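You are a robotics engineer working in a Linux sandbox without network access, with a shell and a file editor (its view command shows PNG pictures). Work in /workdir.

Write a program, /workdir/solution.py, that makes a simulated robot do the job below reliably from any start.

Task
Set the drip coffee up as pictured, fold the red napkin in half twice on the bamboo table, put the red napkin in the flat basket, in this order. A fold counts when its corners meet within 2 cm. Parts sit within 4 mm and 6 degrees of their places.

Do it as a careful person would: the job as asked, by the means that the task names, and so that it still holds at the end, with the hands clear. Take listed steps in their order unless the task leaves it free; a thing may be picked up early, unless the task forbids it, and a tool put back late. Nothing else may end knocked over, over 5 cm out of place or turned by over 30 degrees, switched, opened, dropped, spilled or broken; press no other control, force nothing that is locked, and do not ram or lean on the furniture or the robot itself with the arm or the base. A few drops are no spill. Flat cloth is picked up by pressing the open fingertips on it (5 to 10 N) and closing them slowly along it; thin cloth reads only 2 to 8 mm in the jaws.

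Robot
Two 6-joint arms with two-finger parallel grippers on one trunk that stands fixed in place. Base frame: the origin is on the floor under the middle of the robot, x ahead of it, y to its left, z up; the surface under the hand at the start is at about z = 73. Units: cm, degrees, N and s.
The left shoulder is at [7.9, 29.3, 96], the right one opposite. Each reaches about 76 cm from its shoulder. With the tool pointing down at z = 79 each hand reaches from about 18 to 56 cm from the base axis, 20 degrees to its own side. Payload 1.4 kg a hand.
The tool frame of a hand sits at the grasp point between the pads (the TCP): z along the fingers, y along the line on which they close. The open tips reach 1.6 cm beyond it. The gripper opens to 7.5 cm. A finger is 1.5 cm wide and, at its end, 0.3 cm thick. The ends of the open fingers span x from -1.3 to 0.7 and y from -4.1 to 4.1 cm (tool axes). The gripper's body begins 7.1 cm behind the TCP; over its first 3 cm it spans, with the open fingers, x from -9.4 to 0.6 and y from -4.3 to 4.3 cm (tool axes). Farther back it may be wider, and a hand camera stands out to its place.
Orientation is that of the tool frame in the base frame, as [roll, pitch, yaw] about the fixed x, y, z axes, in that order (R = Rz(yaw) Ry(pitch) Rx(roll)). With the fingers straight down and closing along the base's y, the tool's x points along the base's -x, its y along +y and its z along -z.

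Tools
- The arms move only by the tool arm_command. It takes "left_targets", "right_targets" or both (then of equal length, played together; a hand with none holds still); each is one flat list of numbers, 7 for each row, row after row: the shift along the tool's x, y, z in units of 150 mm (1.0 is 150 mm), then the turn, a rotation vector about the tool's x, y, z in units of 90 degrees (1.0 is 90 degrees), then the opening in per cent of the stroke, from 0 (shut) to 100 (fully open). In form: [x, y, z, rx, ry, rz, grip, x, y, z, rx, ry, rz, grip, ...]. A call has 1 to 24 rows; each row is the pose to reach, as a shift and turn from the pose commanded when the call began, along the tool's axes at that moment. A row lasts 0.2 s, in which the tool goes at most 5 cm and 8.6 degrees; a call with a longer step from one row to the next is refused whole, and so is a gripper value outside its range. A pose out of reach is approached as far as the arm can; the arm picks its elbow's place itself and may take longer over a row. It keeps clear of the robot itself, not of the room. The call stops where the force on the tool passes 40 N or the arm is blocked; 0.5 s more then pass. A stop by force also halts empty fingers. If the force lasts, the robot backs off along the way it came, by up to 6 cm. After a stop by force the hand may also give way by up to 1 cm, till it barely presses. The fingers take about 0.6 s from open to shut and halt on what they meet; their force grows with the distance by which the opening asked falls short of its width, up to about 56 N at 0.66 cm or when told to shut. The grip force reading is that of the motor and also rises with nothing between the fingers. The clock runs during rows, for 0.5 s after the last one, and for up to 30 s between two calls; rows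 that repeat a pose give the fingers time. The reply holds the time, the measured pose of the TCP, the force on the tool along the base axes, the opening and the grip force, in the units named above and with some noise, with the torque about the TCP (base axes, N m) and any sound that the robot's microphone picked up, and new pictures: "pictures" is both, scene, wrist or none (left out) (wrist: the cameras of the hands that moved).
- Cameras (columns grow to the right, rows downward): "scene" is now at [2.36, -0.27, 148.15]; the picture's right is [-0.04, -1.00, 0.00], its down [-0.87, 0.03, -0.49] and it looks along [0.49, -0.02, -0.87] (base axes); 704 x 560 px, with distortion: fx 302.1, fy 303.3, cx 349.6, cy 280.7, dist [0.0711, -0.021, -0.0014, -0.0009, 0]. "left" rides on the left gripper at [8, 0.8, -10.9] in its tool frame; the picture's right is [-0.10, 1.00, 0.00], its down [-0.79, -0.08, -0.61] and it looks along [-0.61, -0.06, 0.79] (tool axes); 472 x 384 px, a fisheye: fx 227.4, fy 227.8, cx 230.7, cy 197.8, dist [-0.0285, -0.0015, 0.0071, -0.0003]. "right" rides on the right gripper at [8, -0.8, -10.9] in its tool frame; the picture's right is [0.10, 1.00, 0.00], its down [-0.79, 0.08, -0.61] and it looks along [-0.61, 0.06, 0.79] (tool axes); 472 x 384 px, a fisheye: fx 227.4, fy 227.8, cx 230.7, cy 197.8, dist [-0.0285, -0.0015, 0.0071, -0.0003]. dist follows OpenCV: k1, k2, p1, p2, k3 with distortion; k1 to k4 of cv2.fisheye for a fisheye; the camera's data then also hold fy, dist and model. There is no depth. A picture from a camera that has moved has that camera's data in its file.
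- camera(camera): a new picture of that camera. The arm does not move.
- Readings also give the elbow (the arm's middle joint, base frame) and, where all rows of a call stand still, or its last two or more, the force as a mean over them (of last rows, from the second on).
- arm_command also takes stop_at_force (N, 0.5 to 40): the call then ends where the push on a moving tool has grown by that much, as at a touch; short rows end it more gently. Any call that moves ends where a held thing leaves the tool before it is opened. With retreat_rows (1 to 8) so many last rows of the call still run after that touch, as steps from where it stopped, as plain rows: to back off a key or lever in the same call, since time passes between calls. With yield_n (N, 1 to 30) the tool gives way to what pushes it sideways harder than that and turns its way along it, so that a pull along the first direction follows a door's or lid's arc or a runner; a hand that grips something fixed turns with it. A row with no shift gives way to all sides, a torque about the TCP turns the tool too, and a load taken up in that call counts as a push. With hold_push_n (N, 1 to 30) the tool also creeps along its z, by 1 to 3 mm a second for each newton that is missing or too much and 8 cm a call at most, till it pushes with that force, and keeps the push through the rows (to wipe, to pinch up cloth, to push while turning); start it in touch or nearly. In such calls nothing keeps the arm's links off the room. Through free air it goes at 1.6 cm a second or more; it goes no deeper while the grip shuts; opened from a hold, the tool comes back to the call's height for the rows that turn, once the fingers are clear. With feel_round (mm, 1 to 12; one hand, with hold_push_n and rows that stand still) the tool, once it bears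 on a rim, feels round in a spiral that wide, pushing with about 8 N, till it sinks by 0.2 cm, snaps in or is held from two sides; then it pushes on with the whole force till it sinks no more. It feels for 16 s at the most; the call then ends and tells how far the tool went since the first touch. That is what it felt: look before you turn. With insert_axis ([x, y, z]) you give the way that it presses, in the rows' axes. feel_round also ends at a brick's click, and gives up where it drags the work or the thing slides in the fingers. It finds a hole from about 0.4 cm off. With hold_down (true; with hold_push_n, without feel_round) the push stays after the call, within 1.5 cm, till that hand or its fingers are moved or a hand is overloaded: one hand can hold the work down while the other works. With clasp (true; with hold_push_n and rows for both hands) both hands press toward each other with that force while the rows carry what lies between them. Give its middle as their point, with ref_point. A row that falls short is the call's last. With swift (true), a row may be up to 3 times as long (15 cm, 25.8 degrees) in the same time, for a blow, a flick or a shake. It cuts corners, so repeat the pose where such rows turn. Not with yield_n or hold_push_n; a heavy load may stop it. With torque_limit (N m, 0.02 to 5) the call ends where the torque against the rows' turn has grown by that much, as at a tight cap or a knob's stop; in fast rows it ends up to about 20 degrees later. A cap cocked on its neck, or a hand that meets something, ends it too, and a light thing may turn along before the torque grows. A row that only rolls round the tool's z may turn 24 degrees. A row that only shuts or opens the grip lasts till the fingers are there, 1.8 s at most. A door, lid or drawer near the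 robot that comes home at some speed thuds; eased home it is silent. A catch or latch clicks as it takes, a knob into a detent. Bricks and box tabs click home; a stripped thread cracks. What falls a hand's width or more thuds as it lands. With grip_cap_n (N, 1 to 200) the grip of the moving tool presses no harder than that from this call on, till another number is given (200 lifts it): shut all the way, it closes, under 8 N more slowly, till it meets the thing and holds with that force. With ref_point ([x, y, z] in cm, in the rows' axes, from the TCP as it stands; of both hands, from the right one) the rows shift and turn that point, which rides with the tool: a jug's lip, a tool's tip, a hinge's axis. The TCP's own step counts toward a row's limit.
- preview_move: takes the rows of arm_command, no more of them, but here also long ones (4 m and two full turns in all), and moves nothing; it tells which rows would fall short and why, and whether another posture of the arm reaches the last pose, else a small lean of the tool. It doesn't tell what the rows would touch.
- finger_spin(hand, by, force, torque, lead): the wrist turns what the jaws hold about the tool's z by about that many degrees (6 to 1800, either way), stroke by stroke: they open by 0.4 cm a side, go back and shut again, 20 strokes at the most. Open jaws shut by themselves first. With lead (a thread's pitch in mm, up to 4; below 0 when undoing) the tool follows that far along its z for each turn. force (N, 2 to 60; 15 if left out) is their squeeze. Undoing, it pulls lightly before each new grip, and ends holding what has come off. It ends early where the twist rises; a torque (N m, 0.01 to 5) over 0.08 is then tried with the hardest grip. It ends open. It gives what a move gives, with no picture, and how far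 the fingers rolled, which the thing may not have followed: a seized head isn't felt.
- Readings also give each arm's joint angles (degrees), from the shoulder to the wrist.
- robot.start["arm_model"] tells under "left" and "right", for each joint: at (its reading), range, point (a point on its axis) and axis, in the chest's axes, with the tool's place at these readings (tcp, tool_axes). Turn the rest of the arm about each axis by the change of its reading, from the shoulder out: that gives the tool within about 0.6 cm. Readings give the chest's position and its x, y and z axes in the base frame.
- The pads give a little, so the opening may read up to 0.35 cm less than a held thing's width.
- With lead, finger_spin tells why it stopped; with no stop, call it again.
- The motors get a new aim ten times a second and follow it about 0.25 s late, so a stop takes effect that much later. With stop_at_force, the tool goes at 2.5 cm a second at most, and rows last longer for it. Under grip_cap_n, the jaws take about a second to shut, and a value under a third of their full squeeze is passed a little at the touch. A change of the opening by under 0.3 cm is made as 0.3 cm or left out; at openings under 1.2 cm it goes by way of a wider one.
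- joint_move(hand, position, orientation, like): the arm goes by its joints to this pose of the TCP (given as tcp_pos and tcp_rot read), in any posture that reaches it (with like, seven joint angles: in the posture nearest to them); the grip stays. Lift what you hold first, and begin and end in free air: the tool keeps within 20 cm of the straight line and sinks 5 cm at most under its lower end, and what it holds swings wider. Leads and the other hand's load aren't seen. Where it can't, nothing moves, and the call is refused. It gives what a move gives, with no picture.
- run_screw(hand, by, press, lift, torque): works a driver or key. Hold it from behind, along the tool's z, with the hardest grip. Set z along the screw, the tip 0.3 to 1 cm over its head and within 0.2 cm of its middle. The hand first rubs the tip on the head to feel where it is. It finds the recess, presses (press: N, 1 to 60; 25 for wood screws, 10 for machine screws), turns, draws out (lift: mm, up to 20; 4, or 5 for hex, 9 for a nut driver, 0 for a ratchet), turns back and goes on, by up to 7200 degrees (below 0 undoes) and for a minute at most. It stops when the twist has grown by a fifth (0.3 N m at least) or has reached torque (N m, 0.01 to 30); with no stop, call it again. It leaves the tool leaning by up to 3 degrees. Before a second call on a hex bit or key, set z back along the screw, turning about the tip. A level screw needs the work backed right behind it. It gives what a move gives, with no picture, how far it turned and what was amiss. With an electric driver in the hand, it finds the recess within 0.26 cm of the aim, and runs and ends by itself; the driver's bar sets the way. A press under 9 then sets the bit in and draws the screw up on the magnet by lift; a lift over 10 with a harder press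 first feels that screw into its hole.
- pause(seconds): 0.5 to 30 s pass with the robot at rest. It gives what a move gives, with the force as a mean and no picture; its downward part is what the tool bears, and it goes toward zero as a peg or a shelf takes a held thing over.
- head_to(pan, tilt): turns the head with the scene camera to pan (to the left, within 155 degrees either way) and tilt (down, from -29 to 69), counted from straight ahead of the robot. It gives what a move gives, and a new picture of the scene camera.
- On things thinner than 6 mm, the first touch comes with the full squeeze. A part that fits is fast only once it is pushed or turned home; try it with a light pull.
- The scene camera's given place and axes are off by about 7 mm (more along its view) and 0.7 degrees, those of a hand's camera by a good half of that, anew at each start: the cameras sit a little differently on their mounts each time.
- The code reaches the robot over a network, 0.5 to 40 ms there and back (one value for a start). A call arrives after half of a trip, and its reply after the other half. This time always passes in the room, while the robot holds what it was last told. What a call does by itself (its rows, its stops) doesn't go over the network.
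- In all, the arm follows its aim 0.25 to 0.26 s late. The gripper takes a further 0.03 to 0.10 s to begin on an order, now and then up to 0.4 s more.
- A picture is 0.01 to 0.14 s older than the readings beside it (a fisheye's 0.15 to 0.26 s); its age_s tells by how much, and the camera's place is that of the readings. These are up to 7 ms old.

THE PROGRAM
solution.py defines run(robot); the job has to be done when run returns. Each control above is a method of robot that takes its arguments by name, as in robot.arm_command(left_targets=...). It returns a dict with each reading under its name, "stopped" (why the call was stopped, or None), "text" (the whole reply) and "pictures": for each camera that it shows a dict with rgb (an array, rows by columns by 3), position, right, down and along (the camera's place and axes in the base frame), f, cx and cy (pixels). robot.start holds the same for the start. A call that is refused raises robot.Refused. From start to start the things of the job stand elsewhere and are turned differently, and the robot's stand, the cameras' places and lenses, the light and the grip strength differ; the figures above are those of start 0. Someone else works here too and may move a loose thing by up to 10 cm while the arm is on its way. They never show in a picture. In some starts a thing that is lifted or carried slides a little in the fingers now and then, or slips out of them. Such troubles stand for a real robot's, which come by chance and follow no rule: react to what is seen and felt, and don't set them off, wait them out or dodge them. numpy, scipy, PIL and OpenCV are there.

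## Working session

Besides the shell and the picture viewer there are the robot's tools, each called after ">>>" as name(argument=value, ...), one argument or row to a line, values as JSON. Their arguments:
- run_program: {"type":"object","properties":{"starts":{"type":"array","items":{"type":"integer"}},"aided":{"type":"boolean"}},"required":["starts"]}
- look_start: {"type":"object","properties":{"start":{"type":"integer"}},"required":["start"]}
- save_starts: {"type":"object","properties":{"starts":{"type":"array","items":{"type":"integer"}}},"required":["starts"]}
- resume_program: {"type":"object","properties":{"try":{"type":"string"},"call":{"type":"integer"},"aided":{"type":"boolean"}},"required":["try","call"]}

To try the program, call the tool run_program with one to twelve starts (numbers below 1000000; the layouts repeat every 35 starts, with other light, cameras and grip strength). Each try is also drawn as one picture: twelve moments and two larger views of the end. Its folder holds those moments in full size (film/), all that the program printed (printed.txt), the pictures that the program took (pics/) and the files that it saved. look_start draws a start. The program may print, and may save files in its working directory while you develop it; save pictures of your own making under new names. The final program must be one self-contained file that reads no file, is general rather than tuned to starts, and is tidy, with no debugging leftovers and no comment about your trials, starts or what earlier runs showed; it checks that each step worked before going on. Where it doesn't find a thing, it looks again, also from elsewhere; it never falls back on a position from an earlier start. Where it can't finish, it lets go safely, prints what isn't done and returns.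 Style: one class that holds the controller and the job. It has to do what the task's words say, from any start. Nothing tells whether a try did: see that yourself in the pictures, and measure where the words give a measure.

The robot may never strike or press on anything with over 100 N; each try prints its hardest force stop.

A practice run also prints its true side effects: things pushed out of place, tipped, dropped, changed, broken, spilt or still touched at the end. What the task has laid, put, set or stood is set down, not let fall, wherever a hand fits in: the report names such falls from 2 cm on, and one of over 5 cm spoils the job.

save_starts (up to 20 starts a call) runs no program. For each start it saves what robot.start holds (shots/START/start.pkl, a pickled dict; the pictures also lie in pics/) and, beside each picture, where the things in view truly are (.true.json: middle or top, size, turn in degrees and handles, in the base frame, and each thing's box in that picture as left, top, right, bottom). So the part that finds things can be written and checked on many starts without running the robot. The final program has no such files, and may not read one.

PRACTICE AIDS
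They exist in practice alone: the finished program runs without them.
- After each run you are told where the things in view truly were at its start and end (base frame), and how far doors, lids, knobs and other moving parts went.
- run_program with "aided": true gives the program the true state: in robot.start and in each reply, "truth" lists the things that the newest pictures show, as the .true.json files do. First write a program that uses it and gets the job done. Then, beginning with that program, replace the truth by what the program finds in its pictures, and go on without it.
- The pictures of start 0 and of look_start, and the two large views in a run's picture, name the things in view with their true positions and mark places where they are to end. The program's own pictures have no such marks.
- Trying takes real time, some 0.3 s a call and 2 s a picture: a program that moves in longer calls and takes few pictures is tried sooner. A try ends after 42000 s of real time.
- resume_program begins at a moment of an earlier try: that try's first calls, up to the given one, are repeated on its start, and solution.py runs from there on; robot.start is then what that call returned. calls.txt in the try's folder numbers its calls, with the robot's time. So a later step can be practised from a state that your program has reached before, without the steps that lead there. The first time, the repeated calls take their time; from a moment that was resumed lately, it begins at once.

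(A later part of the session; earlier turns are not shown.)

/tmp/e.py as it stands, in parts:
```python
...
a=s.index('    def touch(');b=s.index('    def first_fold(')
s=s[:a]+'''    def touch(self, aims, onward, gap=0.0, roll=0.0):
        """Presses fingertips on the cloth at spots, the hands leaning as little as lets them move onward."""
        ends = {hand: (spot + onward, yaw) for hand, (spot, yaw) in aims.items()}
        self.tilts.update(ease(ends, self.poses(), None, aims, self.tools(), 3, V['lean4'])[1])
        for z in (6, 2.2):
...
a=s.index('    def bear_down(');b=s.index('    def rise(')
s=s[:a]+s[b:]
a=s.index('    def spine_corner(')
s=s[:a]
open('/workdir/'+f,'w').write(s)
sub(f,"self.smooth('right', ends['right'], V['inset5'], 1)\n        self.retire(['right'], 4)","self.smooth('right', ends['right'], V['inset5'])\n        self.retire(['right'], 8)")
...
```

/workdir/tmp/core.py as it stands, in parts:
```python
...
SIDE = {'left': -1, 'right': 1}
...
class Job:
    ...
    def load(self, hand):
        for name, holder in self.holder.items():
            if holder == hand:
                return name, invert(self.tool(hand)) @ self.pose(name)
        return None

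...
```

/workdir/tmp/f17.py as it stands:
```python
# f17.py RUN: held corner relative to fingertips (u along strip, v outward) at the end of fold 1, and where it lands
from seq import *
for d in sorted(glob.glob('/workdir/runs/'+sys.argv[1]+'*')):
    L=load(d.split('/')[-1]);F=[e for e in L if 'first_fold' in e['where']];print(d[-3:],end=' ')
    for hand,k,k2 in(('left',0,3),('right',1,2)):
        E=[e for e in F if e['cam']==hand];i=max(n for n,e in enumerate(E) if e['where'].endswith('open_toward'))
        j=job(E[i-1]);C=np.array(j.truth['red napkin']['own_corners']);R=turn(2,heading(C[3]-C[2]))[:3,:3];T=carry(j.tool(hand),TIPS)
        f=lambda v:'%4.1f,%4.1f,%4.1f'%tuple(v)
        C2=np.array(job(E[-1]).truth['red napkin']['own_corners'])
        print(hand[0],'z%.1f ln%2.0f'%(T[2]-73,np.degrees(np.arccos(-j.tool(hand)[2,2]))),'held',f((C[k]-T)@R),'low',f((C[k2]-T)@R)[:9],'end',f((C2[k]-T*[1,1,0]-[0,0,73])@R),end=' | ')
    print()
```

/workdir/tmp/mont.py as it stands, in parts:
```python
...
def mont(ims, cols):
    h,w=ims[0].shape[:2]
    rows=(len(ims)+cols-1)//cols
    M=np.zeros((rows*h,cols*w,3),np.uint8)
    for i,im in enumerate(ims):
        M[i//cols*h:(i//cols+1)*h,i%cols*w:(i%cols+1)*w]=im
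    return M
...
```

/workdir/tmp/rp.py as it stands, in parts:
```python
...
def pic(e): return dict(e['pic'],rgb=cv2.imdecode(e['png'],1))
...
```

View /workdir/tmp/a.png

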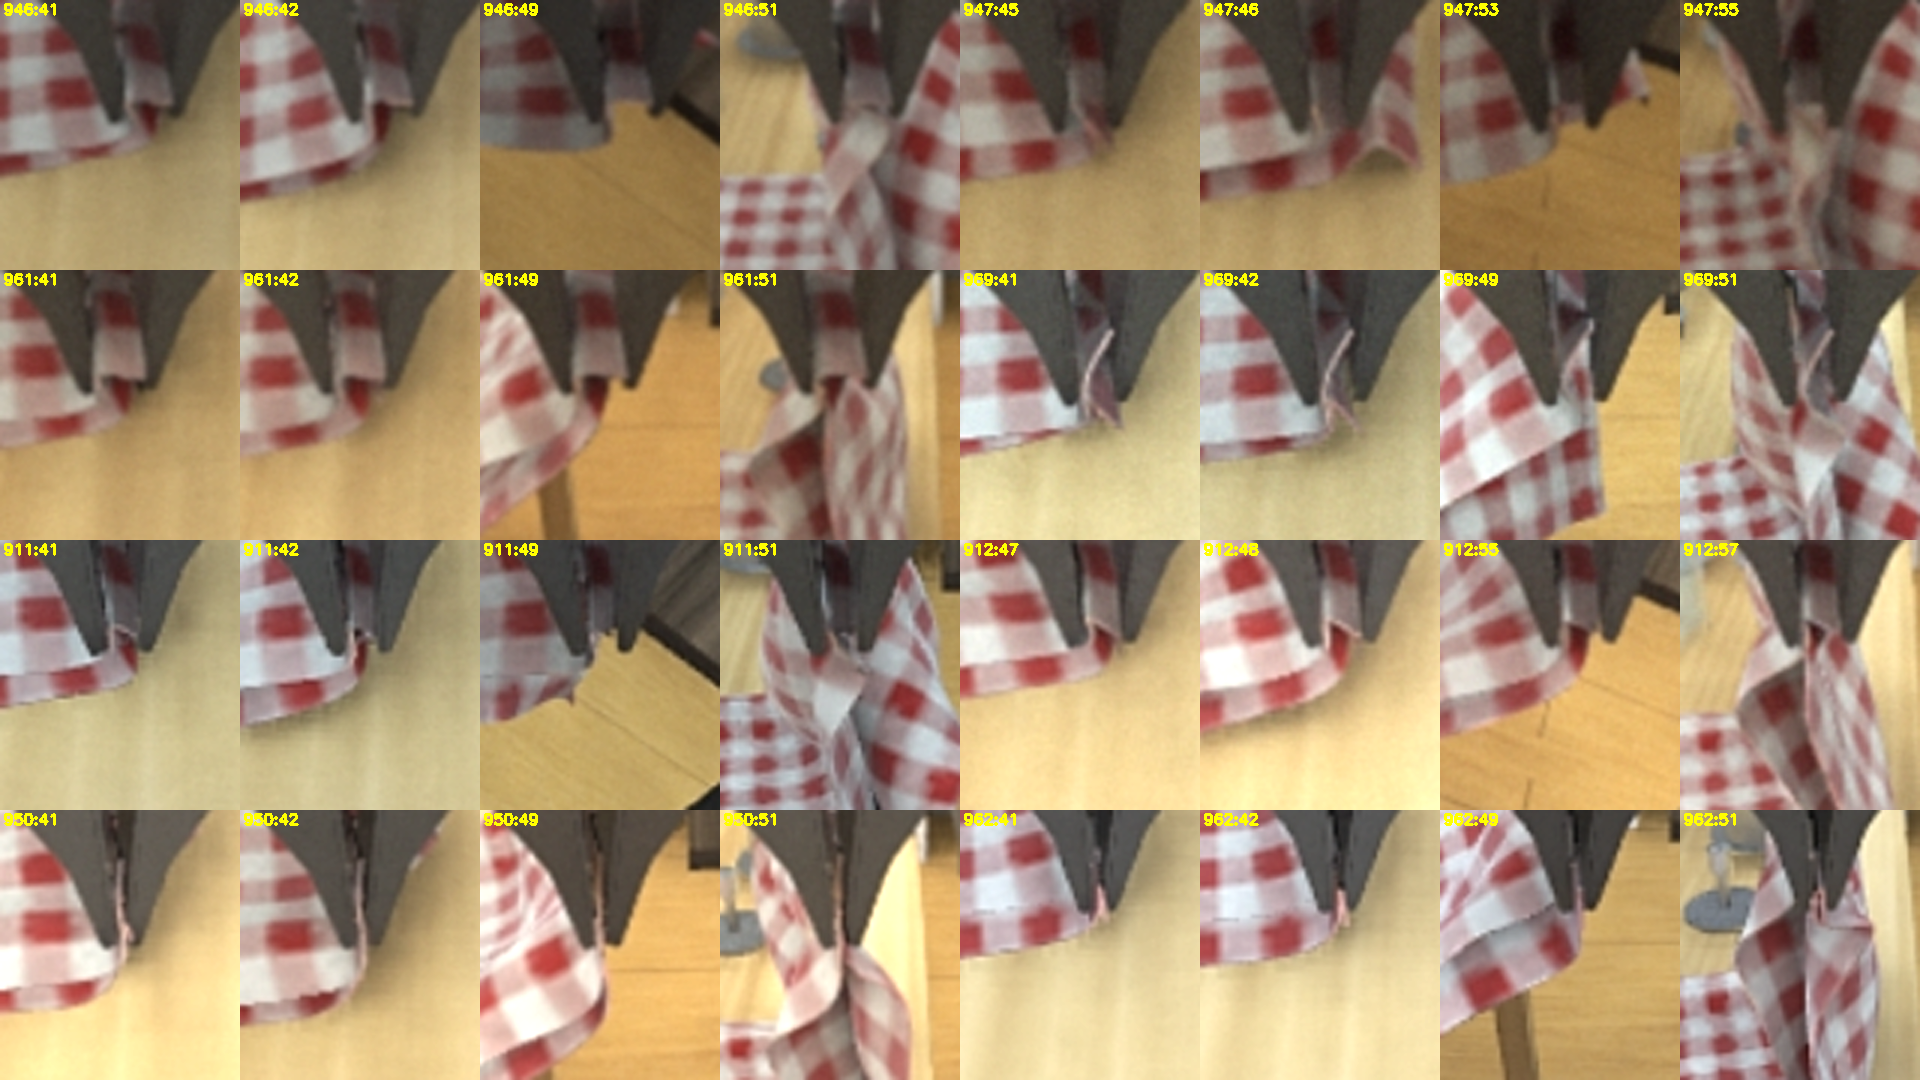

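```bash
cd /workdir/tmp; python3 f17.py 045 2>/dev/null; for s in 951 954 957; do grep "first_fold" ../runs/045_start$s/out.txt | grep -v "^  " | sed 's/first_fold>//; s/ w[0-9]* / /' | cut -c1-130 | tail -14 | head -10; grep "hem" ../runs/045_start$s/out.txt | sed -n 7,12p; done; cat > f21.py <<'EOF'
# f21.py run_start...: wrist pictures at the end of fold 1
from seq import *
ims=[]
for k in sys.argv[1:]:
    L=load(k.replace('_','_start'));F=[e for e in L if 'first_fold' in e['where']]
    for hand in SIDE:
        E=[e for e in F if e['cam']==hand];i=max(n for n,e in enumerate(E) if e['where'].endswith('open_toward'))
        for e in E[i-2:i+2]:
            im=cv2.resize(pic(e)['rgb'][60:258,125:345,::-1][::-1,::-1],(240,216),interpolation=cv2.INTER_CUBIC);cv2.putText(im,'%s%s:%d'%(k[4:],hand[0],e['i']),(3,14),0,.5,(0,255,255),2);ims.append(im)
cv2.imwrite('/workdir/tmp/a.png',mont(ims,8))
EOF
python3 f21.py 045_951 045_954 045_957 045_962
```

```text
946 l z2.2 ln24 held  2.2,-1.0,-0.1 low  1.9, 2.5 end  1.8, 2.1, 0.6 | r z2.1 ln19 held -0.0,-0.9,-0.1 low -1.2, 2.1 end -0.4, 0.9, 0.8 | 
947 l z1.5 ln27 held  2.6,-0.9, 0.0 low  2.6, 4.0 end  2.4, 3.3, 0.4 | r z2.3 ln28 held -3.1, 0.6, 0.3 low -3.5, 3.9 end -3.1, 2.5, 0.2 | 
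950 l z2.0 ln38 held  1.9,-0.0, 0.6 low  2.0, 4.4 end  2.2, 3.5, 0.8 | r z2.2 ln36 held -0.8, 0.0,-0.3 low -2.0, 2.8 end -1.0, 1.9, 0.4 | 
951 l z1.7 ln28 held -0.5,-1.0,-0.7 low -1.6, 4.2 end -0.5, 1.7, 0.7 | r z2.3 ln 8 held -1.6,-0.8, 0.1 low -3.2, 2.0 end -1.3, 1.3, 0.5 | 
952 l z1.9 ln18 held  2.5,-1.1, 1.0 low  3.2, 3.1 end  3.1, 2.7, 0.2 | r z2.2 ln 8 held -0.9, 0.1,-0.1 low -1.9, 3.3 end -1.1, 2.1, 0.4 | 
954 l z2.0 ln35 held  3.1,-0.9, 0.8 low  4.4, 3.5 end  3.1, 3.9, 0.7 | r z2.2 ln27 held -0.5,-0.8, 0.2 low -1.0, 2.6 end  1.0, 0.6, 2.8 | 
957 l z2.2 ln29 held  1.8, 0.8,-0.1 low  1.2, 4.6 end  1.6, 3.6, 0.7 | r z2.2 ln24 held -1.6, 0.3,-0.1 low -2.3, 3.2 end -1.7, 2.1, 0.5 | 
961 l z2.1 ln41 held  2.1,-1.5, 0.9 low  2.9, 2.9 end  3.1, 1.3, 0.5 | r z2.2 ln34 held  0.5,-0.3,-0.0 low -1.9, 2.2 end -0.8, 1.0, 0.2 | 
962 l z2.1 ln38 held  2.8,-0.2, 0.8 low  4.0, 4.4 end  3.3, 3.4, 0.3 | r z2.2 ln34 held -0.9, 0.2,-0.1 low -1.6, 3.3 end -1.4, 1.2, 0.2 | 
966 l z1.7 ln28 held  2.3,-1.6, 0.5 low  2.2, 2.4 end  2.6, 1.2, 0.4 | r z2.2 ln24 held -0.9,-0.4,-0.1 low -2.2, 2.6 end -1.2, 1.3, 0.4 | 
968 #31 t76 lead r 10 [32.52 -0.86 81.3 ] lag [0.35 0.16 0.16] F [-0.2, -0.3, -0.4] gap 0.19 53.0 
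#32 t79 lead l 9 [59.43  8.78 77.8 ] lag [-0.21 -0.15  0.12] F [-1.8, -0.2, 0.5] gap 0.19 53.2 
#32 t79 lead r 9 [31.4   4.45 78.08] lag [0.39 0.32 0.25] F [-0.8, -0.6, 0.7] gap 0.19 52.9 
#33 t82 lead l 7 [58.96 10.94 76.22] lag [-0.4  -0.39 -0.25] F [0.5, -0.8, 0.5] gap 0.19 53.0 
#33 t82 lead r 7 [30.95  7.46 76.93] lag [0.59 0.26 0.29] F [0.4, -1.5, 0.5] gap 0.19 52.7 
#34 t83 lead l 1 [58.62 10.89 76.59] lag [ 0.01 -0.42  0.04] F [2.1, -1.5, -0.4] gap 0.19 53.2 
#34 t83 lead r 1 [31.23  7.51 76.85] lag [0.2  0.16 0.22] F [-1.2, -0.8, 0.5] gap 0.19 52.7 
#35 t84 align>nudge l 1 [58.64 11.29 76.55] lag [ 0.06 -0.28  0.06] F [0.8, -0.4, 0.3] gap 0.19 52.4 
#36 t85 open_toward l 5 [58.34 12.45 76.12] lag [-0.09 -0.01 -0.33] F [0.4, -0.6, 0.6] gap 3.05 0.2 
#36 t85 open_toward r 5 [30.95  8.24 76.75] lag [0.09 0.04 0.13] F [-1.0, -0.4, 0.2] gap 2.97 0.1 
    hem l 6 from [58.99 14.63] by [1.94 1.28 0.  ]
    hem r 6 from [29.15  9.37] by [-0.39  0.02  0.  ]
    hem l 3.0 from [60.93 15.92] by [ 0.01 -0.36  0.  ]
    hem r 3.0 from [28.76  9.39] by [-0.25  0.06  0.  ]
    hem l 1.5 from [60.94 15.55] by [ 0.23 -0.55  0.  ]
    hem r 1.5 from [28.5   9.45] by [-0.23  0.13  0.  ]
#35 t87 lead r 8 [42.41 -3.4  81.4 ] lag [0.78 0.12 0.36] F [0.2, -1.3, 0.0] gap 0.18 57.4 
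#36 t90 lead l 12 [64.41  5.89 77.76] lag [ 0.05 -0.16  0.21] F [-1.3, 0.3, 0.7] gap 0.18 57.6 
#36 t90 lead r 12 [40.04  1.65 77.71] lag [0.03 0.01 0.08] F [0.0, -0.4, -0.3] gap 0.18 57.8 
#37 t93 lead l 7 [63.94  9.46 76.42] lag [-0.02 -0.11 -0.04] F [0.6, -0.4, 1.1] gap 0.18 58.2 
#37 t93 lead r 7 [39.64  4.73 76.82] lag [ 0.17 -0.    0.2 ] F [-0.1, 0.0, -0.4] gap 0.18 57.7 
#38 t94 lead l 1 [63.95  9.46 76.43] lag [ 0.03 -0.09  0.01] F [-0.7, 0.1, 0.4] gap 0.18 57.7 
#38 t94 lead r 1 [39.57  4.78 76.77] lag [0.16 0.06 0.26] F [0.5, 0.0, 0.5] gap 0.18 57.9 
#39 t94 align>nudge r 1 [39.43  4.76 76.47] lag [0.18 0.05 0.23] F [0.0, -0.6, 0.9] gap 0.18 57.6 
#40 t96 open_toward l 5 [63.59 10.38 75.97] lag [-0.16 -0.07 -0.39] F [1.1, 0.2, -0.4] gap 2.99 0.1 
#40 t96 open_toward r 5 [39.15  5.55 76.33] lag [ 0.08 -0.03  0.11] F [-1.3, -1.5, 0.4] gap 3.04 0.1 
    hem l 6 from [68.39 15.63] by None
    hem r 6 from [38.55 10.37] by [-0.19 -3.14  0.  ]
    hem l 6 from [68.2  12.49] by [-2.33  0.02  0.  ]
    hem r 3.0 from [38.36  7.23] by [-0.14 -0.03  0.  ]
    hem l 3.0 from [65.87 12.52] by [-0.02  0.57  0.  ]
    hem r 1.5 from [38.21  7.2 ] by [-0.16  0.11  0.  ]
#26 t68 lead r 9 [37.5   1.29 81.2 ] lag [0.06 0.06 0.17] F [-0.4, -0.8, -0.6] gap 0.17 57.9 
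#27 t71 lead l 9 [62.35  9.96 77.74] lag [-0.04 -0.31  0.11] F [0.5, 0.4, 1.0] gap 0.17 58.2 
#27 t71 lead r 9 [36.3   6.59 77.82] lag [0.1  0.   0.15] F [-0.5, 0.1, -0.2] gap 0.17 58.6 
#28 t73 lead l 7 [62.14 12.97 76.65] lag [-0.   -0.18  0.14] F [-2.4, 1.0, 0.2] gap 0.17 57.6 
#28 t73 lead r 7 [35.83  9.78 76.78] lag [0.18 0.05 0.22] F [-0.6, -0.8, -0.1] gap 0.17 58.3 
#29 t74 lead l 1 [62.15 12.98 76.67] lag [ 0.02 -0.14  0.16] F [-1.2, 0.3, -0.6] gap 0.17 57.9 
#29 t74 lead r 1 [35.82  9.87 76.82] lag [0.21 0.12 0.27] F [-0.8, -0.8, 0.1] gap 0.17 57.7 
#30 t75 align>nudge r 1 [35.65  9.74 76.46] lag [0.32 0.01 0.15] F [-1.4, -1.8, 0.0] gap 0.17 58.5 
#31 t77 open_toward l 5 [61.88 13.93 76.07] lag [-0.14 -0.08 -0.4 ] F [1.0, -1.1, -0.1] gap 3.0 0.1 
#31 t77 open_toward r 5 [35.16 10.38 76.42] lag [-0.07 -0.17  0.15] F [-0.6, -1.5, 0.9] gap 2.97 0.2 
    hem l 6 from [63.79 17.63] by [-0.   -0.52  0.  ]
    hem r 6 from [33.95 12.37] by [ 0.44 -0.47  0.  ]
    hem l 3.0 from [63.79 17.11] by [ 0.12 -0.2   0.  ]
    hem r 3.0 from [34.39 11.9 ] by [-0.11  0.18  0.  ]
    hem l 1.5 from [63.91 16.91] by [ 0.13 -0.11  0.  ]
    hem r 1.5 from [34.28 12.08] by [-0.15  0.2   0.  ]
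```

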